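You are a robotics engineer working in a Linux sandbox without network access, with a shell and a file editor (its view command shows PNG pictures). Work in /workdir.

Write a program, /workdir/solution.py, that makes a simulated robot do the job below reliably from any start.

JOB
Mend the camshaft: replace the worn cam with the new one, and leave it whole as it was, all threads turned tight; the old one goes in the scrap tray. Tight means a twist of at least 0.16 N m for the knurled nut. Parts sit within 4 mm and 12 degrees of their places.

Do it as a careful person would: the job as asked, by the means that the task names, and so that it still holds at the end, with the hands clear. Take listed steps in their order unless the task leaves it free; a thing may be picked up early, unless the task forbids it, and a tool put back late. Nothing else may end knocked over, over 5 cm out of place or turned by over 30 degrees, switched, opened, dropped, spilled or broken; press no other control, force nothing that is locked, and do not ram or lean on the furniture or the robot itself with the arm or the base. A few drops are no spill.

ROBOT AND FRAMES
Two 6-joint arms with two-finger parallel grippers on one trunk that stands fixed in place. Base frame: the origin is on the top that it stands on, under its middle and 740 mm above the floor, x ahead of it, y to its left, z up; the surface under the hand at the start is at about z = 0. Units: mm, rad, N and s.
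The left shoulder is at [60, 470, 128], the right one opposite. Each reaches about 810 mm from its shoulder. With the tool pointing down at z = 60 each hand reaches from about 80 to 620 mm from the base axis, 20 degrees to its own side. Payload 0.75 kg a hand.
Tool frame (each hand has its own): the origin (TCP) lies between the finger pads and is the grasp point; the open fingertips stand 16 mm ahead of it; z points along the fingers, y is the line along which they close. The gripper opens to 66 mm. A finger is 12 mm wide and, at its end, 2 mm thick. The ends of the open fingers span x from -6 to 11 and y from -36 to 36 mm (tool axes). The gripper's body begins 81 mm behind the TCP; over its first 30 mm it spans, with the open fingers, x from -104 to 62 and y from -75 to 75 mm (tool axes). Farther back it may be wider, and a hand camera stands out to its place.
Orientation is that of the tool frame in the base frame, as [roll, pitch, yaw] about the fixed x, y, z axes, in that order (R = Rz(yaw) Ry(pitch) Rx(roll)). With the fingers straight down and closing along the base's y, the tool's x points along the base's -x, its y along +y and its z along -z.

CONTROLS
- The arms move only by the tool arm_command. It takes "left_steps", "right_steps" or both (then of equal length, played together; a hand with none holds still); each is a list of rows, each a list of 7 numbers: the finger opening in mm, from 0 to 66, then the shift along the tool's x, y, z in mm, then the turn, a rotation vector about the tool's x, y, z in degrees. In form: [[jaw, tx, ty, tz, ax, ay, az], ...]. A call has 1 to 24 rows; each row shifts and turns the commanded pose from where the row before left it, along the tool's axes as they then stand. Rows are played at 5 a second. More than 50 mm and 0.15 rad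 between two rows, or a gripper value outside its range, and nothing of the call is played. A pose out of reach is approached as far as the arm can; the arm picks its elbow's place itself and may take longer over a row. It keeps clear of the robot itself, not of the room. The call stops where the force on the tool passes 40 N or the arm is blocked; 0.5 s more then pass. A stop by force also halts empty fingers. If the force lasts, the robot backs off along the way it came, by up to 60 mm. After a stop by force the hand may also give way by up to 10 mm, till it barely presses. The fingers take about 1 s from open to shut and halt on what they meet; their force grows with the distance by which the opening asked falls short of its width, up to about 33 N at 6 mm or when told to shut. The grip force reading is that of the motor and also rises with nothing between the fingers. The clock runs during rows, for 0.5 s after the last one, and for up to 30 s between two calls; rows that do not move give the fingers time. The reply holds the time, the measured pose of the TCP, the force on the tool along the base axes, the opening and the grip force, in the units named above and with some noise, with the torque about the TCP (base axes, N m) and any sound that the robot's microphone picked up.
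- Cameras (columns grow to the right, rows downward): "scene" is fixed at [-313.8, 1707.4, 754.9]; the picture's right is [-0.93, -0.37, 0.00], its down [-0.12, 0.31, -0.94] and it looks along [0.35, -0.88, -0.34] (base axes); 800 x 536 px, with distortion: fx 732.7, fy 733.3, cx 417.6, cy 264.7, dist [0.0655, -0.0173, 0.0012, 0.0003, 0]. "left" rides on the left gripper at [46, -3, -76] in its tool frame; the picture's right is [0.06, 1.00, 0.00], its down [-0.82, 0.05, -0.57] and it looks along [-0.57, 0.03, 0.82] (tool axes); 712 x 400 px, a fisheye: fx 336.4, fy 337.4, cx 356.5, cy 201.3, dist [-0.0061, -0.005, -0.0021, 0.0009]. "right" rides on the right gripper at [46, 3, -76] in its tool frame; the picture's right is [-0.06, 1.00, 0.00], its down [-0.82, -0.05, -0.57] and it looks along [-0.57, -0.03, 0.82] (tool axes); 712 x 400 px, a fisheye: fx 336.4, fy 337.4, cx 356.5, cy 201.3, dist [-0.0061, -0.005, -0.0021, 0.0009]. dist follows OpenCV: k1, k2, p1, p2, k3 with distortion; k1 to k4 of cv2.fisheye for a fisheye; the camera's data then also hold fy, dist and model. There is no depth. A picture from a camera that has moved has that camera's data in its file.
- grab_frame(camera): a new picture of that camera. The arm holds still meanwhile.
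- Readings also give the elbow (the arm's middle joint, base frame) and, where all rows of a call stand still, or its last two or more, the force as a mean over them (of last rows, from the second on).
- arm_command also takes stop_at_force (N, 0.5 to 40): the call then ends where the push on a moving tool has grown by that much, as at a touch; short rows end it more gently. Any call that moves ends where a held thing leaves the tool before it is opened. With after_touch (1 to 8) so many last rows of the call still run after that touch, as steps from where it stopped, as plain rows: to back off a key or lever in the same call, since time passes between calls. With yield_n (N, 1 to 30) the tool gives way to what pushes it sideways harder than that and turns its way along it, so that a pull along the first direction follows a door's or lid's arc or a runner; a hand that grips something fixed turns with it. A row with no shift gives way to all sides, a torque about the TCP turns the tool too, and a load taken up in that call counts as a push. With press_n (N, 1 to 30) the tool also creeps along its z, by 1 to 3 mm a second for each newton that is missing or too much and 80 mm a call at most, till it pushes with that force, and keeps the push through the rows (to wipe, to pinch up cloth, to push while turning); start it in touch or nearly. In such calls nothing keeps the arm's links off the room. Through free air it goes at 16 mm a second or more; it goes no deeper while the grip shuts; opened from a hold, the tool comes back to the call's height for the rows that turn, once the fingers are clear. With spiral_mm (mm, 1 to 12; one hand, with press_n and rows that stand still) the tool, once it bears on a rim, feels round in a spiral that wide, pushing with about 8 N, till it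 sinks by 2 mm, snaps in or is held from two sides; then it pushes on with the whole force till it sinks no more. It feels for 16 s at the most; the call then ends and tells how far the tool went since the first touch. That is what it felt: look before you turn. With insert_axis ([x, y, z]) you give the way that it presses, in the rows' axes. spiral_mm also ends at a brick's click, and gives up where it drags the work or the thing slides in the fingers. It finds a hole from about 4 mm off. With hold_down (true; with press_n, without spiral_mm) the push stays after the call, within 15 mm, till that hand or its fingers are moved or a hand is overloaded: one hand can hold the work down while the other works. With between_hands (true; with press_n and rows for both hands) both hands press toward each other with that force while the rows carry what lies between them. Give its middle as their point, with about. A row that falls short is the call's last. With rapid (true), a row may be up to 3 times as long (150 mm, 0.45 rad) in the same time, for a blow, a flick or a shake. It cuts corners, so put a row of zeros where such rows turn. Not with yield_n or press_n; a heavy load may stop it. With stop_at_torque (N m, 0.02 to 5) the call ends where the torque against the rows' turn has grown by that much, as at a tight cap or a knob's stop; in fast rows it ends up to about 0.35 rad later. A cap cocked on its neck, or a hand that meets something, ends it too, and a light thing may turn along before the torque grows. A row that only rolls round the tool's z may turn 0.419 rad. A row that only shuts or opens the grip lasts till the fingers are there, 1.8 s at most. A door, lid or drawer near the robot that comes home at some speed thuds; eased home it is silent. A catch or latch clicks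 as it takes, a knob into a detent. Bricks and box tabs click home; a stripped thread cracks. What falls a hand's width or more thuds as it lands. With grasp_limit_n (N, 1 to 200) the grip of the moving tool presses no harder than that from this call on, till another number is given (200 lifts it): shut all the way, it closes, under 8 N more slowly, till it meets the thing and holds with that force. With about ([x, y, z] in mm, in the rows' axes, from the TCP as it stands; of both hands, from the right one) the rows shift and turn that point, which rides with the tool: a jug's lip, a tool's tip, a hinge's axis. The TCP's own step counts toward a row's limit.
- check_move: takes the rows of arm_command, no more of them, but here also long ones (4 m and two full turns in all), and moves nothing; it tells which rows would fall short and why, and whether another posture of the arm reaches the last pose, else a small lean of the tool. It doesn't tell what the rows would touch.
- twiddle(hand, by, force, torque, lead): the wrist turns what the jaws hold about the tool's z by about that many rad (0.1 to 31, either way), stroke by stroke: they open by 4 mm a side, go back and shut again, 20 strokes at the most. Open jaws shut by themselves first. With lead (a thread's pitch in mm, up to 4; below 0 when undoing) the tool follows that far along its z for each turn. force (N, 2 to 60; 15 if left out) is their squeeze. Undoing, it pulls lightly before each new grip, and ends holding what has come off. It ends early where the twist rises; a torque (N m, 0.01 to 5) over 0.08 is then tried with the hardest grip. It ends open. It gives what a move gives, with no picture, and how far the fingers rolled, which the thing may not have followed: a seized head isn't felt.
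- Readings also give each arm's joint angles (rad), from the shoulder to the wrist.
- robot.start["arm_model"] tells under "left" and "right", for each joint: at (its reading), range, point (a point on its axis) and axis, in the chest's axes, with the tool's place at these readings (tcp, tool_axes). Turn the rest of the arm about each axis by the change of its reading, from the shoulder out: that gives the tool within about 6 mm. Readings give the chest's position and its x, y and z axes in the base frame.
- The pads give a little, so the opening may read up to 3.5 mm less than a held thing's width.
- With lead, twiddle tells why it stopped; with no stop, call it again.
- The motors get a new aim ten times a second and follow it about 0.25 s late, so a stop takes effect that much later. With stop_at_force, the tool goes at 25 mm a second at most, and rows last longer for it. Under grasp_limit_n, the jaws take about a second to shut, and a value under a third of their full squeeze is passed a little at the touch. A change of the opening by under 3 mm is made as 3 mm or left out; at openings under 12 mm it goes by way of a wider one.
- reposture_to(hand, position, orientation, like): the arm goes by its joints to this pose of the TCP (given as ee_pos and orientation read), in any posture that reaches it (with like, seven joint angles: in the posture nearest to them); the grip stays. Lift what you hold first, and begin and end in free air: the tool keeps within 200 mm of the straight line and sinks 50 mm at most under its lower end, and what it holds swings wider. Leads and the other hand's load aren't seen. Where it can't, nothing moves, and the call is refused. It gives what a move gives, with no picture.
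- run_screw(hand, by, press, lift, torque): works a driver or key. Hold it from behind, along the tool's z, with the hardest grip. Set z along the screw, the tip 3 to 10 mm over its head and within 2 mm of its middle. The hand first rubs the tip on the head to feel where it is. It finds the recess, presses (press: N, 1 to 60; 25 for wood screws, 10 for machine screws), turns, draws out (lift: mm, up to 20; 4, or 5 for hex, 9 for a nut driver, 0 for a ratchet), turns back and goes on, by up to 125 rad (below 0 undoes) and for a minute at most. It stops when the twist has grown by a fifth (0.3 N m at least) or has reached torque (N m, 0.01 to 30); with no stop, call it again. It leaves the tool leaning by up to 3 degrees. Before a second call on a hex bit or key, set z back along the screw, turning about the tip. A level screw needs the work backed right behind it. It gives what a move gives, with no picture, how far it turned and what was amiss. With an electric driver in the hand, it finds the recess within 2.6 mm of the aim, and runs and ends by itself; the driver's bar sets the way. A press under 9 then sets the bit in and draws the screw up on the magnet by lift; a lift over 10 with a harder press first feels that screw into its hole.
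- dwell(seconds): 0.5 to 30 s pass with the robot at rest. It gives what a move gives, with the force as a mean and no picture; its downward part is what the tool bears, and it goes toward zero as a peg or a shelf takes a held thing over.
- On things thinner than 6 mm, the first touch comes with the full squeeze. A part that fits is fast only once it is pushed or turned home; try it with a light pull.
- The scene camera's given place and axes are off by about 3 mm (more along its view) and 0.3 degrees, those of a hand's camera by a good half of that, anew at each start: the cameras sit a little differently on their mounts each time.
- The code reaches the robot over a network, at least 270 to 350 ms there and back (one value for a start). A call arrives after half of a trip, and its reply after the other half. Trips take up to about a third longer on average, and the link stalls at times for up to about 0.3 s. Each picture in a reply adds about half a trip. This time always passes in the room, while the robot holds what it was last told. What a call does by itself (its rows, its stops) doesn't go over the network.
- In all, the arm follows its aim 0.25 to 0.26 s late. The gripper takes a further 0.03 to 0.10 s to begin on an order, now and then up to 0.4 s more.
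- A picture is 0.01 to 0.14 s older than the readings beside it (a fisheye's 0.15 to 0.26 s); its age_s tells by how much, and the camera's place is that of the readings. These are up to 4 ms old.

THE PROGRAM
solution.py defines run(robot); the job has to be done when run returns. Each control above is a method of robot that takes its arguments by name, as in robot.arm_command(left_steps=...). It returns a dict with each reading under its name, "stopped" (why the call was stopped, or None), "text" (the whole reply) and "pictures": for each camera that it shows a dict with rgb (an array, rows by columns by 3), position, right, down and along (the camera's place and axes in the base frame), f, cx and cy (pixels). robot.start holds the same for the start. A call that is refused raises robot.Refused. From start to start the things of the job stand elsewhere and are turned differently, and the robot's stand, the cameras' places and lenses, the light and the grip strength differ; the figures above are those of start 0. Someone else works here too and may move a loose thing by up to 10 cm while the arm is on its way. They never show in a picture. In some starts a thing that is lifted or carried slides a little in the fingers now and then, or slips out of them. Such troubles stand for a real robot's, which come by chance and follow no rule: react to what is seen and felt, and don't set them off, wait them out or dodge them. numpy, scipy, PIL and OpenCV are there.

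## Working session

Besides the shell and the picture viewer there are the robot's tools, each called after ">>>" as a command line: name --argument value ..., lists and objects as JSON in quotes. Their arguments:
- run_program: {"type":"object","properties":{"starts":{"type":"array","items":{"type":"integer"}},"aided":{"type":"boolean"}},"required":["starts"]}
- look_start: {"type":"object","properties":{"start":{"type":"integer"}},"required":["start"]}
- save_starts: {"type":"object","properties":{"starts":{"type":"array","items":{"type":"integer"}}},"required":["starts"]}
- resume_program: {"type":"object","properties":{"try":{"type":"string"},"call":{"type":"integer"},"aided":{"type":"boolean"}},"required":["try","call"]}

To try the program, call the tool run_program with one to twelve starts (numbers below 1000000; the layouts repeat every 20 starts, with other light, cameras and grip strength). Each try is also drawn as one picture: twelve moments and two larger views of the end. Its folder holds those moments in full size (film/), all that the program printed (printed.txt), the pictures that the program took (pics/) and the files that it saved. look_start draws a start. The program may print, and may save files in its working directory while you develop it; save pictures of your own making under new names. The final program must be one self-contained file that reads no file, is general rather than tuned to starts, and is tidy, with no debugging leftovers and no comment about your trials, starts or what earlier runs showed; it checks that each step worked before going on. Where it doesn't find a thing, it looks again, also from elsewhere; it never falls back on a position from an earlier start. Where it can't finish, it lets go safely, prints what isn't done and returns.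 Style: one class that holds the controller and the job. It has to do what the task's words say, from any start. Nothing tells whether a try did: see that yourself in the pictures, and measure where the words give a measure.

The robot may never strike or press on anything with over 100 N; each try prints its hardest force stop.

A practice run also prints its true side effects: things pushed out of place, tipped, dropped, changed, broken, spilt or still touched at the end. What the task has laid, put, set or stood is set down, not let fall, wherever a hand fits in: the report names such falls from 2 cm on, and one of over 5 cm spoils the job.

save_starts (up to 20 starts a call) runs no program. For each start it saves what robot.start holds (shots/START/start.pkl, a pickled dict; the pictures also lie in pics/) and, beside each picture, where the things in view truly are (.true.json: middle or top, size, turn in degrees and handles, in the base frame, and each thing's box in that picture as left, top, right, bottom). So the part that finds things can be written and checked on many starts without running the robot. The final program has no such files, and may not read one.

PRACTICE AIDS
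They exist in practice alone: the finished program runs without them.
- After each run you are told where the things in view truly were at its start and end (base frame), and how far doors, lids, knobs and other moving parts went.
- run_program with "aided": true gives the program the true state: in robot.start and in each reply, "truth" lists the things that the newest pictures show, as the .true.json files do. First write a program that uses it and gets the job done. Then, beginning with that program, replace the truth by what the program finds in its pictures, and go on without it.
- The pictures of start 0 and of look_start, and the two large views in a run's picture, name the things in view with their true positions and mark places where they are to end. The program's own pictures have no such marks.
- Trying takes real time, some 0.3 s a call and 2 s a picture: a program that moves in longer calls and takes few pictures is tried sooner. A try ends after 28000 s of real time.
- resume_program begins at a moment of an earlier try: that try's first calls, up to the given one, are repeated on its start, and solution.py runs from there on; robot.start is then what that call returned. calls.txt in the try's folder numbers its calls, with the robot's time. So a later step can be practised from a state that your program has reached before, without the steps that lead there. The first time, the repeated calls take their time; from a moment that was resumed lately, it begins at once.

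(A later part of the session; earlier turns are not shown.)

```bash
cd /workdir && cat p4_shapes.py
```

```text
# ---------------------------------------------------------------- what the things look like

UP = np.array([0.0, 0, 1])
# One finger from its tip back, y counted outward from the pad (tool frame).
FINGER = np.array([[[-1.6, 0, 16], [8.4, 0, 16], [8.4, 2, 16], [-1.6, 2, 16]],
                   [[-19, 0, -76], [28, 0, -76], [28, 55, -76], [-19, 55, -76]]], float)
# The housing's frame stands on the table under the shaft, with x toward the column of switches.
DIAL_RADIUS, DIAL_HEIGHT = 58.0, 50.5
FLANGE = ((-62.0, -85, 0), (86.0, 85, 5))
BODY = ((-62.0, -64, 5), (84, 64, 50))
SWITCHES = ((52.0, -16, 50), (79, 16, 158))
PLATE = ((80.0, -21.8, 50), (84.0, 21.8, 158))
STACK = ((-25.0, -25, 60), (25, 25, 172))
TRAY = ((-64.0, -54, 0), (64, 54, 35))
TRAY_FLOOR = 4.0
TRAY_WALLS = [((-65, -55, 0), (-59, 55, 35)), ((59, -55, 0), (65, 55, 35)),
              ((-65, -55, 0), (65, -49, 35)), ((-65, 49, 0), (65, 55, 35))]
# The robot's own post, in the base frame.
POST = [((-42, -42, 0), (42, 42, 50)), ((-32, -28, 0), (28, 28, 120)),
        ((-55, -16, 0), (6, 16, 200)), ((-130, -16, 0), (-20, 16, 420))]
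# How a hand can be tilted with its fingertips on the table. The farthest two lie a quarter turn apart.
TILTS = np.radians([0, 15, -15, 27, -27, 39, -39, -51])
HEX_TOP, NUT_SEAT, NUT_START, STUD_TOP, PITCH = 156.0, 156.0, 164.0, 171.4, 1.25


def ring(radius, height, count=24):
    angles = np.linspace(0, 2 * np.pi, count, endpoint=False)
    return np.c_[radius * np.cos(angles), radius * np.sin(angles), np.full(count, float(height))]


def polygon(corners, height, spacing):
    """Points along the sides of a level polygon, and their outward directions. The corners go anticlockwise."""
    points, normals = [], []
    for first, second in zip(corners, np.roll(corners, -1, 0)):
        side = np.append(second - first, 0)
        count = max(int(np.linalg.norm(side) / spacing) - 1, 1)
        points += [np.append(first, height) + side * share for share in np.arange(1, count + 1) / (count + 1)]
        normals += [np.cross(side, UP) / np.linalg.norm(side)] * count
    return np.array(points), np.array(normals)


def rectangle(box, height, margin=0.0, spacing=8.0):
    (x0, y0, _), (x1, y1, _) = np.add(box, [[-margin], [margin]])
    return polygon(np.array([[x0, y0], [x1, y0], [x1, y1], [x0, y1]]), height, spacing)


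def unhidden(eye, points, boxes, margin=1.5):
    """Which points can be seen from the eye past these boxes."""
    free = np.ones(len(points), bool)
    rays = eye - points + 1e-9
    for low, high in boxes:
        first, second = (np.subtract(low, margin) - points) / rays, (np.add(high, margin) - points) / rays
        free &= np.maximum(first, second).min(1) < np.maximum(np.minimum(first, second).max(1), 0)
    return free


def edge(points, outward, shade, shown=slice(None), tangents=None):
    tangents = np.cross(UP, outward) if tangents is None else tangents
    return points[shown], tangents[shown], outward[shown], shade


def circle(radius, height, count):
    return edge(ring(radius, height, count), ring(1, 0, count), "any")


def silhouette(eye, points, outward, bottom, top):
    """Lift the points of an upright body's footprint to the height at which the eye sees its outline."""
    facing = ((eye - points) * outward).sum(1) > 0
    return np.c_[points[:, :2], np.where(facing == (eye[2] > top), bottom, top)]


def housing_outline(eye):
    tall = [STACK, SWITCHES, PLATE]
    rim = ring(DIAL_RADIUS, DIAL_HEIGHT, 90)
    spokes = np.vstack([ring(radius, DIAL_HEIGHT, 6) for radius in np.arange(26, 37, 2)])
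    across = np.cross(UP, spokes) / np.hypot(*spokes[:, :2].T)[:, None]
    flange, flange_out = rectangle(FLANGE, 0, spacing=6)
    flange = silhouette(eye, flange, flange_out, 0, FLANGE[1][2])
    plate, plate_out = rectangle(PLATE, PLATE[1][2], spacing=2)
    far = (((eye - plate) * plate_out).sum(1) < 0) & (plate_out[:, 0] > -0.5)
    stud = ring(3.08, STUD_TOP, 14)
    return [edge(rim, ring(1, 0, 90), "light", unhidden(eye, rim, tall)),
            edge(spokes, across, None, unhidden(eye, spokes, tall)),
            edge(flange, flange_out, "grey", unhidden(eye, flange, tall + [BODY]) & (flange_out[:, 1] != 0)),
            edge(plate, plate_out, "grey", far & unhidden(eye, plate, [STACK])),
            edge(stud, ring(1, 0, 14), "grey", np.full(14, np.hypot(*eye[:2]) < 0.7 * (eye[2] - STUD_TOP)))]


def housing_patches(eye):
    """Coloured patches of the assembled unit: those that are round about the shaft, and the others."""
    tall = [STACK, SWITCHES, PLATE]
    around = np.vstack([rectangle(FLANGE, 0, margin, 22)[0] for margin in (7, 22)])
    column = np.vstack([rectangle(SWITCHES, height, -8, 6)[0] + [3, 0, 0] for height in (110, 158)])
    patches = [(np.vstack([ring(43, DIAL_HEIGHT, 16), ring(55, DIAL_HEIGHT)]), "white", 3, tall),
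               (ring(63, DIAL_HEIGHT), "white", -1, tall), (ring(63, DIAL_HEIGHT), "grey", 1, tall),
               (np.vstack([ring(13, 173, 10), ring(20, 154, 12)]), "golden", 2, []),
               (rectangle(FLANGE, 5, -6, 22)[0], "grey", 2, tall), (around, "table", 2, tall + [BODY]),
               (column, "dark", 1, [STACK])]
    patches = [(points if eye is None else points[unhidden(eye, points, boxes, 0)], shade, weight)
               for points, shade, weight, boxes in patches]
    return patches[:4], patches[4:]


def tray_patches(eye):
    inside, around = rectangle(TRAY, 18, -10, 14)[0], rectangle(TRAY, 18, 20, 14)[0]
    return ([(np.vstack([ring(20, 18, 6), ring(45, 18, 14)]), "steel", 2), (ring(105, 18), "table", 1)],
            [(inside, "steel", 2), (inside, "dark", 1), (around, "table", 2)])


def tray_outline(eye):
    rim, out = rectangle(TRAY, 0, spacing=4)
    off_the_corners = (TRAY[1][:2] - abs(rim[:, :2])).max(1) > 12
    return [edge(silhouette(eye, rim, out, 0, TRAY[1][2]), out, "steel", off_the_corners)]


def make_housing():
    return Record(name="camshaft unit", kind="unit", outline=housing_outline, patches=housing_patches, radius=DIAL_RADIUS,
                  turns=np.radians(np.arange(-60, 61, 6)), reaches=SHARP, least_edges=45, place=np.eye(4),
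                  boxes=[FLANGE, BODY, SWITCHES, PLATE, STACK])


def make_tray():
    return Record(name="scrap tray", kind="tray", outline=tray_outline, patches=tray_patches, radius=TRAY[1][0],
                  turns=np.radians(np.arange(-90, 90, 6)), reaches=SOFT, least_edges=48, place=None, boxes=TRAY_WALLS)


def drum(eye, rim, out, bottom, top, shade):
    """The outline of an upright body with this footprint, from any side: along its rims and along its two flanks."""
    facing = ((eye - rim) * out).sum(1) > 0
    flanks = np.flatnonzero(facing != np.roll(facing, 1)).repeat(5)
    points = rim[flanks] + np.resize(np.linspace(bottom + 1, top - 1, 5), len(flanks))[:, None] * UP
    return [edge(silhouette(eye, rim, out, bottom, top), out, shade),
            edge(points, out[flanks], shade, tangents=np.tile(UP, (len(flanks), 1)))]


def beside(eye, edges, radius, bottom, top):
    """Those parts of some edges that are seen neither before nor behind a cylinder round the z axis."""
    kept = []
    for points, tangents, out, shade in edges:
        rays = points - eye + 1e-9
        limits = np.sort((np.array([[bottom], [top]]) - eye[2]) / rays[:, 2], axis=0)
        nearest = np.clip(-(rays[:, :2] @ eye[:2]) / (rays[:, :2] ** 2).sum(1), *limits)
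        kept.append(edge(points, out, shade, np.hypot(*(eye + nearest[:, None] * rays)[:, :2].T) > radius, tangents))
    return kept


def make_part(name, shade, seat, rim, height, outline, any_outline, turned_patches=(), neck=0.0):
    """A part of the stack, with the footprint `rim` above its neck. Its frame lies in the middle of its underside.

    `outline` lists the edges that tell its pose best while it lies face up, `any_outline` those for any way of lying.
    """
    radius = -rim[:, 0].min()
    face = np.vstack([ring(radius - 2.5, height, 20), ring(11.5, height, 10)])

    def patches(eye):
        around = ring(radius + 8, height / 2)
        if eye is not None:
            around = silhouette(eye, ring(radius + 3, 0), ring(1, 0), neck, height)
        return [(face, shade, 2), (around[3:-2] if turned_patches else around, shade, -2)], list(turned_patches)

    part = Record(name=name, kind=shade, radius=radius, neck=neck, height=height, seat=seat, place=seat, outline=outline,
                  any_outline=any_outline, patches=patches, reaches=SHARP, least_edges=30, lobed=bool(turned_patches),
                  hull=np.vstack([rim + neck * UP, rim + height * UP, ring(12, 0)]), lie=np.eye(4), tumbled=False,
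                  boxes=[((-radius, -radius, 0), (rim[:, 0].max(), radius, height))])
    part.turns = np.radians(np.arange(0, 360, 6) if part.lobed else [0])
    part.lies = [resting(part, rigid(turn=(0, pitch, 0))) for pitch in (0, np.pi / 2, np.pi)]
    part.grips = grips_on(part, np.eye(4), [0])
    return part


def make_nut():
    rim, out = ring(16.9, 0, 72), ring(1, 0, 72)

    def outline(eye):
        return [edge(silhouette(eye, rim, out, 3.2, 16.5), out, "any"), circle(5.2, 17, 20)]

    def any_outline(eye):
        knurl = beside(eye, drum(eye, rim, out, 4.3, 16.5, "golden"), 13.5, 0, 4)
        collar = beside(eye, drum(eye, ring(12.9, 0, 36), out[::2], 0, 4, "golden"), 17, 4, 17)
        return knurl + collar + ([circle(5, 17, 20)] if eye[2] > 17 else [circle(5, 0, 20), circle(12.6, 0, 36)])

    return make_part("nut", "golden", upright(0, 0, NUT_SEAT), ring(17, 0), 17, outline, any_outline, neck=3)


def make_spacer(name, seat):
    """While a spacer lies flat, its sides mirror whatever is round it, so only the edges of its face count."""
    def outline(eye):
        return [circle(15.65, 10 * (eye[2] > 10), 60), circle(8.8, 10 * (eye[2] > 10), 30)]

    def any_outline(eye):
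        return drum(eye, ring(15.9, 0, 48), ring(1, 0, 48), 0, 10, "steel") + outline(eye)

    spacer = make_part(name, "steel", upright(0, 0, seat), ring(16, 0), 10, outline, any_outline)
    del spacer.lies[2]
    return spacer


def make_cam(name, shade, seat, dial):
    """A cam whose lobe, along its x, belongs at this angle on the dial."""
    corners = ring(1, 0, 72) * np.interp(abs(wrap(np.arange(72) * np.pi / 36)), np.radians([20, 35]), [31, 23])[:, None]
    rim, out = polygon(corners[:, :2], 0, 9)
    bore, bore_out = polygon(ring(8.5, 0, 6)[:, :2], 11, 1.5)
    arrow, arrow_out = polygon(np.array([[29, 0], [13.5, 5.8], [13.5, -5.8]]), 11, 1.7)

    def outline(eye):
        side_hidden = ((eye - rim) * out).sum(1) < 0
        return [edge(silhouette(eye, rim, out, 0, 11), out, shade, side_hidden | (np.linalg.norm(eye) > 230)),
                edge(bore, -bore_out, shade, ((eye - bore) * bore_out).sum(1) > 0), edge(arrow, -arrow_out, shade)]

    def any_outline(eye):
        return drum(eye, rim, out, 0, 11, shade) + [edge(bore * [1, 1, eye[2] > 11], bore_out, "any"),
                                                    edge(arrow, -arrow_out, shade, np.full(len(arrow), eye[2] > 40))]

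    lobe = np.array([[x, y, 11] for x in (23, 27) for y in (-9, -5.5, 5.5, 9)], float)
    mark = np.array([[15.5, -2.5, 11], [15.5, 2.5, 11], [19, 0, 11], [22, 0, 11]])
    cam = make_part(name, shade, upright(0, 0, seat, np.radians(180 + dial)), corners, 11, outline, any_outline,
                    [(lobe, shade, 1), (mark, shade, -1)])
    # On edge, a cam stands on its lobe or has rolled till the lobe's corner stops it.
    cam.lies += [resting(cam, cam.lies[1] @ upright(0, 0, 0, roll)) for roll in np.radians([62, -62])]
    return cam


def middle(part, place):
    return carry(place, (0, 0, part.height / 2))


def underside(part, place):
    return carry(place, part.hull)[:, 2].min()


def face_up(place):
    return place[2, 2] > 0.7


def resting(part, place):
    """The part turned as at this place, but with its middle over the origin and resting on the table."""
    return rigid((*-middle(part, place)[:2], -underside(part, place))) @ place


def settled(lie, place):
    """The pose nearest to this place in which a part lies in this way."""
    return levelled(place @ invert(lie)) @ lie


def grips_on(part, place, tilts):
    """The tool's poses, in the part's frame, for holding it across a level diameter where it lies.

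    The hand is tilted about that diameter by each of the given angles, in the positive ones with its camera on top.
    """
    flat, grips = abs(place[2, 2]) > 0.7, []
    if not flat:
        yaws = np.arctan2(place[1, 2], place[0, 2]) + np.array([0, np.pi])
    else:
        yaws = heading(place) + np.radians([0, 30, -30, 180, 150, -150] if part.lobed else np.arange(0, 360, 30))
    for tilt, yaw in itertools.product(tilts, yaws):
        frame, depth = upright(*middle(part, place), yaw), 5 if flat else 8
        if flat:
            frame[2, 3] = underside(part, place) + part.neck * face_up(place) + 1.5 + 5 * (np.cos(tilt) + abs(np.sin(tilt)))
        across = carry(invert(frame) @ place, part.hull)[:, 1]
        grips.append(frame @ rigid((0, (across.min() + across.max()) / 2, 0), (0, tilt, 0))
                     @ OVERTURNED @ rigid((-PAD_MIDDLE, 0, depth - TIP)))
    return invert(place) @ grips


def span(part, grip):
    """How wide the part is between the fingers."""
    return np.ptp(part.hull @ grip[:3, 1])


def opening_for(part):
    """How wide to open the fingers round a loose part."""
    return min(2 * part.radius + 24, OPEN)


def tipped(part, place, grip):
    """How the part lies once the hand that holds it so has tilted as far as it can, the way that turns its face up."""
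    tool = place @ grip
    ends = [resting(part, rigid(turn=tool[:3, 1] * (limit - np.arcsin(tool[2, 0]))) @ place) for limit in (TILTS.min(), TILTS.max())]
    return max(ends, key=lambda end: end[2, 2])


def tipping_grips(part, place):
    """The grips by which a part on edge can be laid over, and one on its face stood on edge, a cam on its lobe."""
    grips = grips_on(part, place, TILTS)
    lobe, _, face = np.transpose([tipped(part, place, grip)[2, :3] for grip in grips])
    return grips[face > 0.6 if place[2, 2] > -0.7 else (face > -0.05) & ((lobe < -0.95) | (not part.lobed))]


def shaft_grips(part, place):
    """The grips that keep the fingers off the switches with the part at this place on the shaft, the handiest first."""
    along = (place @ part.grips)[:, 0, 0]
    order = np.argsort(along)
    return part.grips[order[abs(along[order]) > abs(along).max() - 0.05] if part.lobed else order]


def on_shaft(part):
    return part.place is not None and np.hypot(*part.place[:2, 3]) < 10


def finger_outline(eye):
    """The tips of the open fingers and the flanks next to them (tool frame)."""
    back, edges = np.linspace(2, 22, 11)[:, None], []
    far, near, outer = FINGER[0, :3] + [0, OPEN / 2, 0]
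    for side in ([1, 1, 1], [1, -1, 1]):
        for points, outward in ((np.linspace(far, near, 10)[1:-1], [0, -1, 0]),
                                (far + back * [-0.18, 0, -1], [-1, -1, 0]), (outer + back * [0.17, 0.5, -1], [1, 0, 0])):
            edges.append(edge(points * side, np.tile(outward, (len(points), 1)) * side, "dark",
                              tangents=np.gradient(points, axis=0) * side))
    return edges


def hand_points(width):
    """Points on the outside of a hand that is open this wide (tool frame)."""
    fingers = [(x * (1 + back / 45), side * (width / 2 + 3 + 0.55 * back), TIP - back)
               for back in (0, 12, 24, 36, 52, 70) for x in (-6, 11) for side in (-1, 1)]
    body = [(x, y, -72) for x in np.linspace(-106, 68, 8) for y in np.linspace(-77, 77, 7)]
    wrist = [(x, y, z) for z, x0, x1, half in ((-115, -106, 75, 77), (-165, -60, 60, 60), (-220, -60, 60, 60))
             for x in (x0, 0, x1) for y in (-half, 0, half) if x or y]
    return np.array([(0, 0, TIP + 2)] + fingers + body + wrist)


def gap_to_box(points, box):
    return np.linalg.norm(np.maximum(np.maximum(box[0] - points, points - box[1]), 0), axis=-1)
```

```bash
cd /workdir && cat p5_ctrl.py p6_see.py
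```

```text
# ---------------------------------------------------------------- the job

# Where a hand looks over the table from and where it waits: x, y (to the hand's own side) and z in the base frame.
LOOKOUTS = ((120, 330, 320), (260, 250, 320), (180, 120, 310), (380, 170, 310), (20, 200, 310))
REST = (260, 470, 330)
# The map of the table: the size of a cell, and how far it reaches from the shaft.
CELL, MAP_REACH = 5.0, 600.0
TALL = 270.0
# A part's underside is free of the shaft at this height.
ABOVE_STUD = 190.0
# How far the wrist turns the nut with one grip.
STROKE = 5.6
# The twist at which the nut has come down on the stack, and the twist to tighten it to (N m).
SNUG, TIGHT = 0.14, 0.32


class Stuck(Exception):
    """The job cannot go on."""


class Dropped(Exception):
    """A part has left the fingers."""


class CamshaftRepair:
    def __init__(self, robot):
        self.robot = robot
        self.left, self.right = self.describe("left", 1), self.describe("right", -1)
        self.take_in(robot.start)
        self.housing, self.tray = make_housing(), make_tray()
        self.nut = make_nut()
        self.upper_parts = [make_cam("yellow cam", "golden", 143, dial=60), make_spacer("upper spacer", 133),
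                            make_cam("green cam", "green", 122.4, dial=300), make_spacer("lower spacer", 112.2)]
        self.worn, self.new = (make_cam(name, "red", 101.4, dial=120) for name in ("worn cam", "new cam"))
        self.new.place = None
        self.post = Record(kind="post", radius=42, boxes=POST, place=None)
        self.things = [self.housing, self.post, self.tray, self.nut, *self.upper_parts, self.worn, self.new]
        self.table = Record(place=np.eye(4), bare=None, room=None)
        self.busy = None

    # ------------------------------------------------------------ moving

    def describe(self, hand, side):
        start = self.robot.start
        model = start["arm_model"][hand]
        chest = rigid(start["chest position"])
        limits = np.array(model["range"])
        real = limits[:, 1] > limits[:, 0]
        axes, points = np.array(model["axis"])[real], carry(chest, model["point"])[real]
        limits = limits[real] + [0.08, -0.08]
        limits[2, 0] = 0.4
        picture = start["pictures"][hand]
        camera = framed(picture["position"], [picture["right"], picture["down"], picture["along"]])
        return Record(
            hand=hand, side=side, real=real, limits=limits, rest=np.array(model["at"])[real], points=points,
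            shoulder=points[1], axes=axes / np.linalg.norm(axes, axis=1)[:, None],
            tool=chest @ framed(model["tcp"], model["tool_axes"]), mount=invert(self.read_pose(start, hand)) @ camera,
            prior=np.zeros(len(SPREAD)), prior_covariance=np.diag(SPREAD ** 2), sightings=[],
            errors=np.zeros(len(SPREAD)), covariance=np.diag(SPREAD ** 2),
            sag=SAG.copy(), friction=FRICTION.copy(), aim=None, jaw=OPEN, load=None, grip=None)

    @staticmethod
    def read_pose(reply, hand):
        return rigid(reply[hand + "_ee_pos"], Rotation.from_euler("xyz", reply[hand + "_orientation"]).as_rotvec())

    def take_in(self, reply):
        self.reply = reply
        for arm in (self.left, self.right):
            rough = np.array(reply[arm.hand + "_joint angles"])[arm.real]
            fine = inverse(arm, self.read_pose(reply, arm.hand), rough)
            arm.joints = rough if fine is None else fine
            arm.width = reply[arm.hand + "_width"]

    @staticmethod
    def where(arm):
        return tool_pose(arm, arm.joints)

    def anchor(self, arm):
        """Make the commanded pose, from which all rows count, a known one."""
        aim = forward(arm, arm.joints + arm.sag * burden(arm, arm.joints))
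        like = np.zeros(len(arm.real))
        like[arm.real] = arm.joints
        self.take_in(self.robot.reposture_to(
            hand=arm.hand, position=aim[:3, 3].tolist(),
            orientation=Rotation.from_matrix(aim[:3, :3]).as_euler("xyz").tolist(), like=like.tolist()))
        arm.aim = aim

    def command(self, arm, steps, **options):
        """Play steps (shift and rotation vector in the tool's axes). Tells whether they ran to their end."""
        for first in range(0, len(steps), 24):
            batch = steps[first:first + 24]
            rows = [[float(arm.jaw), *map(float, step[:3]), *map(float, np.degrees(step[3:]))] for step in batch]
            self.take_in(self.robot.arm_command(**{arm.hand + "_steps": rows}, **options))
            for step in batch:
                arm.aim = arm.aim @ rigid(step[:3], step[3:])
            cut_short = self.reply["stopped"] or any("out of reach" in key for key in self.reply)
            if cut_short or "press_n" in options:
                self.anchor(arm)
            if arm.load and arm.width < 2 * arm.load.radius - 12:
                arm.load.place, arm.load = levelled(self.where(arm) @ arm.grip), None
                raise Dropped
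            if cut_short:
                return False
        return True

    def follow(self, arm, path, free=True):
        """Run through joint readings, aiming beyond each by the joints' sag and friction.

        What a hand misses by in free air corrects the figures for these.
        """
        steps, start, aim = [], arm.joints, arm.aim
        joints, slip = start, np.zeros(6)
        for after in path:
            slip = np.clip(slip + (after - joints) / REVERSAL, -1, 1)
            goal = forward(arm, after + (arm.sag + arm.friction * slip) * burden(arm, after))
            for parts in range(int(max(np.linalg.norm(between(aim, goal).reshape(2, 3), axis=1) / [48, 0.145])) + 1, 0, -1):
                steps.append(between(aim, goal) / parts)
                aim = aim @ rigid(steps[-1][:3], steps[-1][3:])
            joints = after
        done = self.command(arm, steps)
        if done and free:
            miss = np.clip(joints - arm.joints, -0.015, 0.015) * (abs(joints - start) > 0.015)
            arm.sag += 0.15 * miss
            arm.friction = np.clip(arm.friction + 0.15 * miss * slip, FRICTION / 2, FRICTION * 2)
        return done

    def swing(self, arm, joints):
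        """Go by the joints to these readings."""
        trace = [forward(arm, q) for q in np.linspace(arm.joints, joints, 7)]
        size = sum(np.linalg.norm(between(*pair).reshape(2, 3), axis=1) for pair in zip(trace, trace[1:]))
        return self.follow(arm, [arm.joints + part * (joints - arm.joints) for part in eased(max(size / [42, 0.135]))])

    def slide(self, arm, goal, speed=60.0, free=True):
        """Go along a straight line to a true pose nearby; the speed is in mm/s."""
        here = self.where(arm)
        way = between(here, goal)
        path = [arm.joints]
        for part in eased(max(np.linalg.norm(way.reshape(2, 3), axis=1) / [speed / 5, 0.1])):
            path.append(joints_for(arm, here @ rigid(way[:3] * part, way[3:] * part), path[-1] + arm.errors[ZEROS]))
            if path[-1] is None:
                raise Stuck("a place is out of the arm's reach")
        return self.follow(arm, path[1:], free)

    def set_jaw(self, arm, opening):
        arm.jaw = min(opening, OPEN)
        self.command(arm, [np.zeros(6)])

    def cells_at(self, points):
        return (carry(invert(self.table.place), points)[..., :2] + MAP_REACH) / CELL

    @staticmethod
    def floor_at(place):
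        """The height of what a part at this place rests on."""
        return max(high[2] * (gap_to_box(place[:3, 3] * [1, 1, 0] + low[2] * UP, (low, high)) == 0) for low, high in (FLANGE, BODY))

    def clearance(self, poses, width=OPEN, but=None):
        """For each pose of a hand, how far it stays from everything on the table but a part and what that rests on."""
        poses, floor = np.reshape(poses, (-1, 4, 4)), self.floor_at(but.place) if but else 0
        points = hand_points(width) @ poses[:, :3, :3].transpose(0, 2, 1) + poses[:, None, :3, 3]
        room = ndimage.map_coordinates(self.table.room, np.moveaxis(self.cells_at(points), -1, 0), order=1)
        gaps = [np.hypot(room, np.maximum(points[..., 2] - TALL, 0))]
        for thing in self.things:
            if thing.place is not None and thing is not but and not (on_shaft(thing) and thing is not self.housing):
                local = carry(invert(thing.place), points)
                gaps += [gap_to_box(local, box) for box in thing.boxes if thing is not self.housing or box[1][2] > floor]
        return np.min(gaps, axis=(0, 2))

    def route(self, arm, goal):
        """Joint readings along a swing to above the goal, no higher and no less direct than it takes to clear everything."""
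        here, best = self.where(arm), (-np.inf, None)
        for inward, height in itertools.product((0, 0.2, 0.4), (0, 70, 120, 170, 215, 250, 300, 330)):
            stops = [reaching(arm, raised(pose, max(height - pose[2, 3], 0))) for pose in (here, goal)]
            if height <= here[2, 3] + 5:
                stops[0] = arm.joints
            if inward and stops[0] is not None and stops[1] is not None:
                middle = tool_pose(arm, np.mean(stops, axis=0))
                stops.insert(1, reaching(arm, upright(*(-inward * outward(arm, middle[:3, 3]))) @ middle))
            if any(stop is None for stop in stops):
                continue
            path = np.array([tool_pose(arm, joints) for leg in zip(stops, stops[1:]) for joints in np.linspace(*leg, 25)])
            gap = min(self.clearance(path).min(), path[:, 2, 3].min() - TIP - 15)
            if gap > best[0] + 3:
                best = gap, stops
            if gap > 14:
                break
        if best[1] is None:
            raise Stuck("a place is out of the arm's reach")
        return best[1]

    def travel(self, arm, goal):
        """Take a hand to a pose in free air, with the other hand out of its way."""
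        if self.busy not in (None, arm):
            self.retire(self.busy)
        self.busy = arm
        for _ in range(3):
            start, *stops = self.route(arm, goal)
            bottom = reaching(arm, goal)
            if ((start is arm.joints or self.slide(arm, tool_pose(arm, start), 150)) and all(self.swing(arm, stop) for stop in stops)
                    and (np.allclose(stops[-1], bottom) or self.slide(arm, tool_pose(arm, bottom), 150))):
                return
        raise Stuck(f"something is in the way of the {arm.hand} arm")

    @staticmethod
    def station(arm, place, yaw):
        """The true pose of a hand at one of its lookouts or at rest."""
        return base_pose(arm) @ pointing_down(np.multiply(place, (1, arm.side, 1)), yaw * arm.side)

    def retire(self, arm):
        self.travel(arm, self.station(arm, REST, -0.5))
        self.busy = None
    # ------------------------------------------------------------ seeing

    def look(self, arm):
        picture = self.robot.grab_frame(camera=arm.hand)["pictures"][arm.hand]
        tool = invert(mount_pose(arm, arm.errors))
        view = make_view(picture, tool, arm.width)
        given = framed(picture["position"], [picture["right"], picture["down"], picture["along"]])
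        joints = inverse(arm, given @ invert(arm.mount), arm.joints)
        view.arm, view.joints = arm, arm.joints if joints is None else joints
        if arm.load:
            if arm.grip[2, 2] < -0.97:
                self.sight_load(view)
            reach = arm.load.boxes[0][1][0] + 1
            cover(view, carry(tool @ arm.grip, [ring(reach, 0), ring(reach, arm.load.height)]))
        return view

    @staticmethod
    def world_in(view):
        return invert(camera_pose(view.arm, view.joints))

    @staticmethod
    def sight_fingers(view):
        """Learn from the open fingers how the camera sits on the hand."""
        fit = fit_edges(unmasked(view), finger_outline, *expect(view.arm), reaches=(14, 8, 4, 2))
        if fit.share > 0.7:
            calibrate(view.arm, fit)

    def sight_housing(self, view):
        """Learn from the housing where the hand truly is. Tells whether it was seen."""
        fit = fit_thing(view, self.housing, *expect(view.arm, view.joints))
        if fit.sure:
            calibrate(view.arm, fit, view.joints)
        return fit.sure

    def discover_housing(self, views, yaw):
        """Search views for the housing, with nothing known but perhaps its yaw. Tells whether two of them agree on it."""
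        arm, finds = views[0].arm, []
        before = arm.sightings, arm.errors.copy(), arm.covariance
        for view in views:
            for _, guess in guesses(view, self.world_in(view) @ base_pose(arm), self.housing, upright(280, 0), 280, 3):
                for turn in heading(guess) + np.array([0, 0.7, -0.7]) if yaw is None else [yaw]:
                    assume_housing(arm, *guess[:2, 3], turn)
                    fit = fit_thing(view, self.housing, *expect(arm, view.joints))
                    finds.append((fit.good * fit.sure, view, arm.errors[HOUSING].copy()))
        _, clearest, assumed = max(finds, key=lambda find: find[0])
        assume_housing(arm, *assumed)
        if sum(self.sight_housing(view) for view in sorted(views, key=lambda view: view is not clearest)) > 1:
            return True
        arm.sightings, arm.errors, arm.covariance = before
        return False

    def sight_load(self, view):
        """Learn how the held part sits in the fingers."""
        arm = view.arm
        mount = mount_pose(arm, arm.errors)
        square = OVERTURNED @ levelled(OVERTURNED @ arm.grip)
        spread = spread_about(square, [3, 1.5, 2.5, 0.01, 0.04, 0.1])
        starts = [np.r_[square[0, :3] * shift, 0, 0, 0] for shift in (0, -3, 3, -6, 6)]
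        fit = fit_thing(unmasked(view), arm.load, invert(mount) @ square, spread, starts)
        if fit.share > 0.45:
            arm.grip = mount @ fit.pose

    def taken(self, place, thing):
        """Whether another thing of the same kind is known to be at this place."""
        return any(other is not thing and other.kind == thing.kind and other.place is not None
                   and np.linalg.norm((place - other.place)[:3, 3]) < 20 for other in self.things)

    def sight(self, views, thing, near, extent):
        """Search views for a loose thing within so far of a place, and note where it is. Tells whether it was seen."""
        fits = []
        for view in views:
            world = self.world_in(view)
            likely = [guess for score, guess in guesses(view, world, thing, levelled(near), extent) if score > 0.35]
            for guess in likely + [levelled(near)]:
                fit = fit_thing(view, thing, world @ guess, np.diag([4, 4, 3, 0.01, 0.01, 0.15]) ** 2, [np.zeros(6)])
                fit.place = levelled(invert(world) @ fit.pose)
                if fit.sure and not self.taken(fit.place, thing):
                    fits.append(fit)
        if fits:
            thing.place = max(fits, key=lambda fit: fit.good * fit.share).place
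        return bool(fits)

    def sight_anywhere(self, views, thing):
        return self.sight(views, thing, base_pose(self.left) @ upright(220, 0), 420)

    def make_out(self, views, part, spots):
        """Note at which of these spots a part lies, and in which way. Tells whether it was seen."""
        worlds = [self.world_in(view) for view in views]
        fits = [fit_lie(views, worlds, part, lie, spot) for spot in spots for lie in (part.lies if part.tumbled else part.lies[:1])]
        fits = [fit for fit in fits if fit.sure and not self.taken(fit.place, part)]
        if fits:
            best = max(fits, key=lambda fit: fit.score)
            part.place, part.lie = best.place, best.lie
        return bool(fits)

    def sight_tumbled(self, view, part, near, extent):
        """Search a view for a part that may lie in any way, on the table or on top of the housing."""
        world, spots = self.world_in(view), []
        for middle, reach in ((near, extent), (upright(10, 0, DIAL_HEIGHT), 75)):
            spots += [guess[:3, 3] for score, guess in guesses(view, world, part, middle, reach, 3)
                      if score > 0.15 and abs(self.floor_at(guess) - middle[2, 3]) < 10]
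        return self.make_out([view], part, spots)

    def examine(self, arm, part):
        """Look at a part closely from two sides. Tells whether it is there."""
        spot, views = upright(*middle(part, part.place)[:2], self.floor_at(part.place)), []
        for turn in (0, 1.2, -1.2, 2.2, -2.2, 0.6, -0.6):
            for height in (100, 170, 235):
                pose = self.viewpoint(spot, bearing(arm, spot[:3, 3]) + turn, 45, spot[2, 3] + height)
                if (reaching(arm, pose, 0.3) is not None and self.clearance(pose)[0] > 12 and len(views) < 2
                        and unhidden((pose @ arm.mount)[:3, 3], carry(spot, ring(10, 10, 6)), self.housing.boxes).all()):
                    self.travel(arm, pose)
                    views.append(self.look(arm))
                    break
        seen = bool(views) and self.make_out(views, part, [spot[:3, 3]])
        part.tumbled &= not (seen and face_up(part.place))
        return seen

    @staticmethod
    def viewpoint(place, yaw, back, height, aside=0.0):
        """A pose from which the hand's camera looks down on a place."""
        return pointing_down((*place[:2, 3], height), yaw) @ rigid((back, aside, 0))

    def survey(self, arm, yaw=None):
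        """Find the housing with this hand and look at it from several sides. Gives the views that were taken."""
        views = []
        for lookout in LOOKOUTS:
            self.swing(arm, reaching(arm, self.station(arm, lookout, -np.pi / 2)))
            if not views:
                self.sight_fingers(self.look(arm))
            views.append(self.look(arm))
            if len(views) > 2 and self.discover_housing(views, yaw):
                break
        else:
            raise Stuck("the camshaft unit was not found")
        for turn, back in ((0, 40), (1.5, 40), (-1.5, 40)) if arm is self.left else ((0.5, 150), (-0.5, 150)):
            joints = reaching(arm, self.viewpoint(np.eye(4), bearing(arm, np.zeros(3)) + turn, back, 290))
            if joints is not None and self.swing(arm, joints):
                views.append(self.look(arm))
                self.sight_housing(views[-1])
        return views

    def map_table(self, views):
        """Note how far each spot lies from anything but bare table, and from anything large, which may be tall."""
        line = np.arange(-MAP_REACH, MAP_REACH + 1, CELL)
        cells = np.stack([*np.meshgrid(line, line, indexing="ij"), np.zeros((len(line),) * 2)], -1)
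        bare = np.zeros(cells.shape[:2], bool)
        for view in views:
            world = self.world_in(view)
            steep = np.linalg.norm(cells - invert(world)[:3, 3], axis=2) < 2.2 * invert(world)[2, 3]
            bare |= steep & (sample(view.shades["table"] * view.clear, project(view, carry(world, cells))) > 0.6)
        bare = ndimage.binary_closing(ndimage.binary_opening(bare))
        unknown = ~bare
        self.post.place = base_pose(self.left)
        for thing, box in ((self.housing, FLANGE), (self.post, POST[0]), (self.tray, TRAY), (self.new, self.new.boxes[0])):
            if thing.place is not None:
                unknown &= gap_to_box(carry(invert(thing.place), cells), box) > 15
        large = ndimage.distance_transform_edt(unknown) >= 7
        self.table.bare = ndimage.distance_transform_edt(bare) * CELL
        self.table.room = np.maximum(ndimage.distance_transform_edt(~large) - 7, 0) * CELL

    def shift_frame(self, shift):
        """The frame has moved with the housing: give all that has stayed behind its place in the new frame."""
        for thing in (*self.things, self.table):
            if thing is self.table or thing.place is not None and not on_shaft(thing):
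                thing.place = shift @ thing.place
        x, y, yaw = self.right.errors[HOUSING]
        housing = upright(x, y, 0, yaw) @ invert(shift)
        assume_housing(self.right, *housing[:2, 3], heading(housing))

    def get_bearings(self):
        views = []
        for arm in (self.right, self.left):
            self.anchor(arm)
            self.swing(arm, reaching(arm, self.station(arm, REST, -0.5)))
        views += self.survey(self.right)
        self.swing(self.right, reaching(self.right, self.station(self.right, REST, -0.5)))
        views += self.survey(self.left, self.right.errors[HOUSING][2])
        self.busy = self.left
        missing = [thing for thing in (self.tray, self.new) if not self.sight_anywhere(views, thing)]
        self.map_table(views)
        for thing in missing:
            self.search(thing)
            self.map_table(views)
```

```bash
cd /workdir && cat p7_hand.py p8_shaft.py p9_job.py
```

```text
    # ------------------------------------------------------------ loose parts

    def search(self, thing):
        """Look for a loose thing round its last place, then all over the table."""
        arms, looks, last = [self.right, self.left], [], thing.place
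        areas = [(base_pose(self.left) @ upright(220, 0), 420)]
        if last is not None:
            last = upright(*last[:2, 3])
            areas = [(last, 140)] + areas * (thing is not self.tray)
            arms.sort(key=lambda arm: np.linalg.norm(outward(arm, last[:3, 3])))
            # What a hand holds fills the middle of its picture.
            sides = [(10, 170), (10, -170)] if arms[0].load else [(70, 0)]
            looks = [(arms[0], self.viewpoint(last, bearing(arms[0], last[:3, 3]) + turn, back, 230, aside))
                     for turn in (0, 1, -1, 2, -2) for back, aside in sides]
        looks += [(arm, self.station(arm, lookout, yaw)) for yaw in (-1.2, -2.6) for arm in arms for lookout in LOOKOUTS]
        for arm, pose in looks:
            if reaching(arm, pose, 0.3) is not None and self.clearance(pose)[0] > 10:
                self.travel(arm, pose)
                view = self.look(arm)
                for area in areas:
                    if thing is self.tray or not thing.tumbled:
                        if self.sight([view], thing, *area):
                            return
                    elif self.sight_tumbled(view, thing, *area) and any(self.examine(hand, thing) for hand in arms):
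                        return
        raise Stuck(f"the {thing.name} cannot be found")

    def find_again(self, arm, part):
        """Find out where a part has got to and how it lies now."""
        part.tumbled = True
        if not self.examine(arm, part):
            self.search(part)

    def best_grip(self, arm, part, grips, least_gap):
        """The grip that leaves the hand the most room where the part lies, or None if none can be had."""
        poses = part.place @ grips
        gaps = self.clearance(poses, opening_for(part), part)
        for index in np.argsort(wrist_turn(arm, poses) + 10 * poses[:, 2, 2] - np.minimum(gaps, 25)):
            if gaps[index] > least_gap and can_work_at(arm, poses[index]):
                return grips[index]
        return None

    def choose_spot(self, arm, taker=None, grip=None):
        """A free place for the held part; if a taker is named, one where that hand can get it by this grip."""
        part, uses = arm.load, [(arm, invert(arm.grip))] + ([(taker, grip)] if taker else [])
        free = np.argwhere(self.table.bare[::3, ::3, None] > 45) * 3 * CELL - [MAP_REACH, MAP_REACH, 0]
        spots = carry(self.table.place, free)[:, :2]
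        for hand, _ in uses:
            spots = spots[abs(np.linalg.norm(outward(hand, spots), axis=1) - 390) < 185]
        for thing in self.things:
            if thing.place is not None:
                spots = spots[np.linalg.norm(spots - thing.place[:2, 3], axis=1) > thing.radius + 60]
        remote = np.linalg.norm(spots + 0.4 * outward(self.left, np.zeros(3)), axis=1)
        nearest = np.argsort(remote)[:300]
        places = np.array([upright(*spot, 0, yaw) @ part.lie for spot in spots[nearest] for yaw in np.radians(np.arange(0, 360, 30))])
        if len(places):
            gaps = np.min([self.clearance(places @ grip) for _, grip in uses], axis=0)
            cost = 0.05 * remote[nearest].repeat(12) + sum(wrist_turn(hand, places @ grip) for hand, grip in uses)
            for index in np.argsort(cost - np.minimum(gaps, 30)):
                if gaps[index] > 8 and all(can_work_at(hand, places[index] @ grip) for hand, grip in uses):
                    return places[index]
        raise Stuck(f"there is no free place for the {part.name}")

    def shut_on(self, arm, width):
        """Shut the fingers. Tells whether what they find is this wide."""
        self.set_jaw(arm, 0)
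        return abs(arm.width + 1.6 - width) < 3

    def grasp(self, arm, part, grip):
        if not self.shut_on(arm, span(part, grip)):
            self.set_jaw(arm, OPEN)
            return False
        any_turn_will_do = grip[2, 2] < -0.99 and face_up(part.place) and not part.lobed
        arm.load, arm.grip, part.place = part, invert(part.grips[0] if any_turn_will_do else grip), None
        return True

    def release(self, arm):
        part, arm.load = arm.load, None
        part.place = settled(part.lie, self.where(arm) @ arm.grip)
        self.set_jaw(arm, arm.width + 14)

    def move_load(self, arm, place, height, speed=60.0, free=True):
        """Take the held part straight to a height over a place. Gives by how much it has stayed above that."""
        self.slide(arm, raised(place, height - place[2, 3]) @ invert(arm.grip), speed, free)
        return (self.where(arm) @ arm.grip)[2, 3] - height

    def pick(self, arm, part, grip):
        """Pick a part up if it still lies as it was seen last. Tells whether the hand has it."""
        arm.jaw, planned = OPEN, part.place @ grip
        plain = planned[2, 2] < -0.99 and not part.tumbled
        if plain:
            self.travel(arm, raised(planned, 80) @ rigid((20, 0, 0)))
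        if not (self.sight([self.look(arm)], part, part.place, 30) if plain else self.examine(arm, part)):
            self.find_again(arm, part)
            return False
        goal = part.place @ grip
        if (np.linalg.norm(between(planned, goal).reshape(2, 3), axis=1) > [10, 0.2]).any():
            return False
        if not plain:
            self.travel(arm, raised(goal, 70))
        arm.jaw = opening_for(part)
        self.slide(arm, raised(goal, part.height + 8), 120)
        self.slide(arm, goal, 50)
        held = self.where(arm)[2, 3] < goal[2, 3] + 5 and self.grasp(arm, part, grip)
        self.slide(arm, raised(goal, 40))
        if not held:
            self.find_again(arm, part)
        return held

    def lay(self, arm, place):
        """Lower the held part onto a place and let go. If it meets something on the way, it is lifted again."""
        fingertips = carry(place @ invert(arm.grip), FINGER[0])[:, 2].min()
        lowest = place[2, 3] + max(underside(arm.load, place) - fingertips, 0)
        self.move_load(arm, place, lowest + 12, 120)
        rests = self.move_load(arm, place, lowest - 1, 40, False) < 7
        if rests:
            self.release(arm)
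        self.slide(arm, raised(self.where(arm), 45), 100)
        return rests

    def set_down(self, arm, taker=None, grip=None):
        """Put the held part on a free spot of the table."""
        for _ in range(5):
            place = self.choose_spot(arm, taker, grip)
            self.travel(arm, raised(place, 100) @ invert(arm.grip))
            view, spot = self.look(arm), place @ invert(arm.load.lie)
            pixels = project(view, carry(self.world_in(view) @ spot, np.vstack([ring(r, 0) for r in (8, 20, 32, 40)])))
            covered = sample(((view.shades["table"] < 0.3) * view.clear).astype(np.float32), pixels).mean()
            if covered < 0.1 and self.lay(arm, place):
                return
            row, column = self.cells_at(spot[:3, 3]).astype(int)
            self.table.bare[max(row - 10, 0):row + 11, max(column - 10, 0):column + 11] = 0
        raise Stuck(f"the {arm.load.name} could not be set down")

    def choose_grip(self, arm, part, grips):
        """The hand and grip by which to pick a part up next, and whether that is more than a way to shift it."""
        hands = (self.left, self.right)
        if face_up(part.place):
            options = [(arm, grips, True)]
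        else:
            options = [(hand, tipping_grips(part, part.place), True) for hand in hands]
        options += [(hand, grips_on(part, part.place, tilts), False) for tilts in (TILTS[:1], TILTS[1:]) for hand in hands]
        for least_gap, (hand, choice, wanted) in itertools.product((5, 1.5), options):
            grip = self.best_grip(hand, part, choice, least_gap)
            if grip is not None:
                return hand, grip, wanted
        raise Stuck(f"neither hand can get at the {part.name}")

    def fetch(self, arm, part, grips):
        """Get a loose part into a hand by one of these grips. If it lies badly for that, it is shifted or tipped over first."""
        for _ in range(16):
            hand, grip, wanted = self.choose_grip(arm, part, grips)
            if not self.pick(hand, part, grip):
                continue
            if face_up(part.lie):
                if wanted:
                    return
                self.set_down(hand, arm, grips[0])
            elif wanted:
                part.lie = tipped(part, part.lie, grip)
                self.set_down(hand)
                self.find_again(hand, part)
            else:
                self.set_down(hand, hand, tipping_grips(part, part.lie)[0])
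        raise Stuck(f"the {part.name} could not be picked up")

    def put_in_tray(self, arm):
        for _ in range(4):
            self.search(self.tray)
            places = np.array([upright(*self.tray.place[:2, 3], TRAY_FLOOR, yaw) for yaw in np.radians(np.arange(0, 360, 10))])
            poses = places @ invert(arm.grip)
            order = np.argsort(wrist_turn(arm, poses) - self.clearance(poses, 2 * arm.load.radius + 12))
            index = next((index for index in order if can_work_at(arm, poses[index])), None)
            if index is None:
                raise Stuck("the scrap tray is out of reach")
            self.travel(arm, raised(poses[index], 70))
            if self.lay(arm, places[index]):
                return
        raise Stuck("the worn cam could not be put in the scrap tray")

    # ------------------------------------------------------------ the shaft

    def face_shaft(self, pose):
        """Take the left hand to a pose over the shaft and make sure of the housing's place from there. Gives the view."""
        arm = self.left
        for shift, leeway in (((0, 0, 0), 0.04), ((25, 0, -20), 0.3), ((0, 30, -20), 1), ((0, -30, -20), 1)) * 2:
            self.travel(arm, pose @ rigid(shift))
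            view, before = self.look(arm), arm.errors
            loosen(arm, leeway)
            seen = self.sight_housing(view)
            if not seen and shift[1] < 0:
                self.travel(arm, self.station(arm, LOOKOUTS[0], -np.pi / 2))
                self.survey(arm)
            self.shift_frame(levelled(self.where(arm) @ invert(tool_pose(arm, arm.joints, before))))
            if seen:
                return view
        raise Stuck("the camshaft unit cannot be made out")

    def reach_down_shaft(self, part):
        """Bring the open fingers round the topmost part. Gives the grip."""
        arm, place = self.left, upright(0, 0, part.place[2, 3], heading(part.place))
        grip = shaft_grips(part, place)[0]
        arm.jaw, above = OPEN, raised(place @ grip, ABOVE_STUD - place[2, 3])
        self.face_shaft(raised(above, 10) @ rigid((25, 0, 0)))
        self.slide(arm, above)
        # Round a spacer the fingers open so little that they cannot get beside the cam under it.
        arm.jaw = min(2 * part.radius + (20 if part.lobed else 10), OPEN)
        self.slide(arm, raised(place @ grip, 14), 100)
        self.slide(arm, place @ grip, 40, False)
        return grip

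    def leave_shaft(self):
        here = self.where(self.left)
        self.slide(self.left, raised(here, ABOVE_STUD + TIP - here[2, 3]), 100)

    def take_off(self, part):
        arm = self.left
        if part is self.nut:
            return self.undo_nut()
        for _ in range(4):
            place = part.place
            if self.grasp(arm, part, self.reach_down_shaft(part)):
                if self.move_load(arm, upright(0, 0, 0, heading(place)), ABOVE_STUD, 50, False) > -10:
                    return
                self.release(arm)
            self.leave_shaft()
        raise Stuck(f"the {part.name} does not come off the shaft")

    def thread_on(self, place, rim):
        """Lower the held part past a rim, feeling for the hole if it meets that rim. Tells whether it got past."""
        def past():
            return (self.where(self.left) @ self.left.grip)[2, 3] < rim - 6

        if not past():
            self.move_load(self.left, place, rim - 10, 25, False)
        if not past():
            self.command(self.left, [np.zeros(6)] * 3, press_n=6, spiral_mm=5)
        return past()

    def put_on(self, part):
        """Put the held part on the shaft: a cam or spacer on its seat, the nut on the start of its thread."""
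        arm, seat = self.left, part.seat[2, 3]
        for twist in (0, 0, 0.06, -0.06, 0.12, -0.12):
            place = part.seat @ upright(0, 0, 0, twist)
            self.face_shaft(raised(place, ABOVE_STUD - 5 - seat) @ invert(arm.grip))
            self.move_load(arm, place, STUD_TOP + 4)
            seated = self.thread_on(place, STUD_TOP)
            if part is not self.nut:
                seated = seated and self.thread_on(place, HEX_TOP) and self.move_load(arm, place, seat - 1, 40, False) < 5
            if seated:
                self.release(arm)
                part.place = part.seat if part is not self.nut else upright(0, 0, NUT_START)
                return
            self.move_load(arm, place, ABOVE_STUD, 50, False)
        raise Stuck(f"the {part.name} does not go onto the shaft")

    # ------------------------------------------------------------ the nut

    def roll(self, reading, pace=0.41, sink=0.0, **options):
        """Turn the left hand, by so much a row, till the wrist has this reading: if shut, about the middle of its pads."""
        angle, pivot = reading - self.left.joints[5], 0 if self.left.jaw else PAD_MIDDLE
        rows = max(int(np.ceil(abs(angle) / pace)), 1)
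        turned = rigid((pivot, 0, sink / rows), (0, 0, -angle / rows)) @ rigid((-pivot, 0, 0))
        return self.command(self.left, [between(np.eye(4), turned)] * rows, **options)

    def regrip_nut(self, reading):
        """Let go of the nut, wind the wrist to this reading and grip the nut again."""
        arm, nut = self.left, self.nut
        for _ in range(3):
            self.set_jaw(arm, 2 * nut.radius + 14)
            self.roll(reading)
            here = self.where(arm)
            goal = upright(0, 0, nut.place[2, 3], heading(here) + np.pi) @ nut.grips[0]
            miss = between(here, goal)
            if np.hypot(*miss[:2]) > 1 or abs(miss[2]) > 1.5:
                self.slide(arm, goal, 20)
            if self.shut_on(arm, 2 * nut.radius):
                return
        raise Stuck("the nut could not be gripped")

    def wind_nut(self, reading, **options):
        """Turn the gripped nut, and keep count of its height. Tells whether it turned freely all the way."""
        before = self.left.joints[5]
        free = self.roll(reading, **options)
        height = self.nut.place[2, 3] + PITCH * (self.left.joints[5] - before) / (2 * np.pi)
        self.nut.place = upright(0, 0, np.clip(height, NUT_SEAT, NUT_START))
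        return free

    def undo_nut(self):
        arm, nut = self.left, self.nut
        self.reach_down_shaft(nut)
        for _ in range(14):
            self.regrip_nut(-STROKE / 2)
            self.wind_nut(STROKE / 2)
            if nut.place[2, 3] >= NUT_START:
                here = self.where(arm)
                self.slide(arm, raised(here, 10), 30, False)
                if self.where(arm)[2, 3] > here[2, 3] + 4.5:
                    arm.load, arm.grip, nut.place = nut, invert(nut.grips[0]), None
                    self.slide(arm, raised(here, ABOVE_STUD - NUT_START))
                    return
                self.slide(arm, here, 30, False)
        raise Stuck("the nut does not come off")

    def pull_tight(self):
        """Turn the snug nut on in small steps. Tells whether the twist became enough."""
        arm = self.left
        for _ in range(10):
            if arm.joints[5] < -STROKE / 2:
                break
            self.roll(arm.joints[5] - 0.05)
            if self.reply["left_torque"][2] >= TIGHT:
                return True
        return False

    def do_up_nut(self):
        """Run the nut down from the start of its thread and tighten it. Tells whether it got all the way down."""
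        for _ in range(14):
            self.regrip_nut(STROKE / 2)
            near_the_stack = self.nut.place[2, 3] < NUT_SEAT + 2.6
            if not self.wind_nut(-STROKE / 2, pace=0.14 if near_the_stack else 0.41, sink=1.5, stop_at_torque=SNUG):
                if self.pull_tight():
                    self.set_jaw(self.left, OPEN)
                    return self.nut.place[2, 3] < NUT_SEAT + 1.6
        raise Stuck("the nut does not become tight")
    # ------------------------------------------------------------ the steps

    def find_fallen(self, part):
        """Find a part that has slipped out of the fingers: back on the shaft, or anywhere else."""
        self.set_jaw(self.busy, OPEN)
        fell_from = part.place
        if np.hypot(*fell_from[:2, 3]) < 30:
            heights = [NUT_START] if part is self.nut else [part.seat[2, 3], HEX_TOP]
            for yaw in (0, 0.6):
                views = [self.face_shaft(self.viewpoint(np.eye(4), yaw, 25, ABOVE_STUD + 30))]
                for height in heights:
                    if self.sight(views, part, upright(0, 0, height, heading(fell_from)), 0) and on_shaft(part):
                        return
        part.place, part.tumbled = fell_from, True
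        self.search(part)

    def park(self, part):
        if on_shaft(part):
            self.take_off(part)
            self.set_down(self.left)

    def in_tray(self, part):
        return gap_to_box(carry(invert(self.tray.place), part.place[:3, 3] + UP), TRAY) == 0

    def scrap(self, part):
        if on_shaft(part):
            self.take_off(part)
            self.set_down(self.left, self.right, part.grips[0])
        if not self.in_tray(part):
            self.fetch(self.right, part, part.grips)
            self.put_in_tray(self.right)

    def mount(self, part):
        if on_shaft(part):
            miss = between(part.seat, part.place)
            if part is self.nut or abs(miss[2]) < 4 and (abs(miss[5]) < 0.2 or not part.lobed):
                return
            self.park(part)
        self.fetch(self.left, part, shaft_grips(part, part.seat))
        self.put_on(part)
        self.leave_shaft()

    def fasten(self, nut):
        for _ in range(3):
            self.mount(nut)
            self.reach_down_shaft(nut)
            if self.do_up_nut():
                return self.leave_shaft()
            self.leave_shaft()
            self.park(nut)
        raise Stuck("the nut jams before it is down")

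    def persist(self, step, part):
        """Do a step with a part; whenever the part slips out of the fingers, find it and take the step up again."""
        for _ in range(6):
            try:
                return step(part)
            except Dropped:
                self.find_fallen(part)
        raise Stuck(f"the {part.name} keeps slipping out of the fingers")

    def let_go(self):
        """Leave whatever is held in a safe place, and take the hands away."""
        arm = self.busy
        if arm is None:
            return
        over_shaft = np.hypot(*self.where(arm)[:2, 3]) < 15 and self.where(arm)[2, 3] < STUD_TOP + TIP + 5
        if arm.load and not over_shaft:
            try:
                self.set_down(arm)
            except Dropped:
                pass
        arm.load = None
        self.set_jaw(arm, OPEN)
        if over_shaft:
            self.leave_shaft()
        self.retire(arm)

    def run(self):
        removals = [(self.park, part, "take off the") for part in (self.nut, *self.upper_parts)]
        mountings = [(self.mount, part, "fit the") for part in (self.new, *self.upper_parts[::-1])]
        to_do = [*removals, (self.scrap, self.worn, "scrap the"), *mountings, (self.fasten, self.nut, "tighten the")]
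        try:
            self.get_bearings()
            while to_do:
                self.persist(*to_do[0][:2])
                to_do.pop(0)
        except (Stuck, self.robot.Refused) as trouble:
            print(f"Stopped: {trouble}. Not done: " + ", ".join(f"{words} {part.name}" for _, part, words in to_do) + ".")
        try:
            self.let_go()
        except (Stuck, self.robot.Refused) as trouble:
            print(f"The hands could not be taken away: {trouble}.")


def run(robot):
    CamshaftRepair(robot).run()
```

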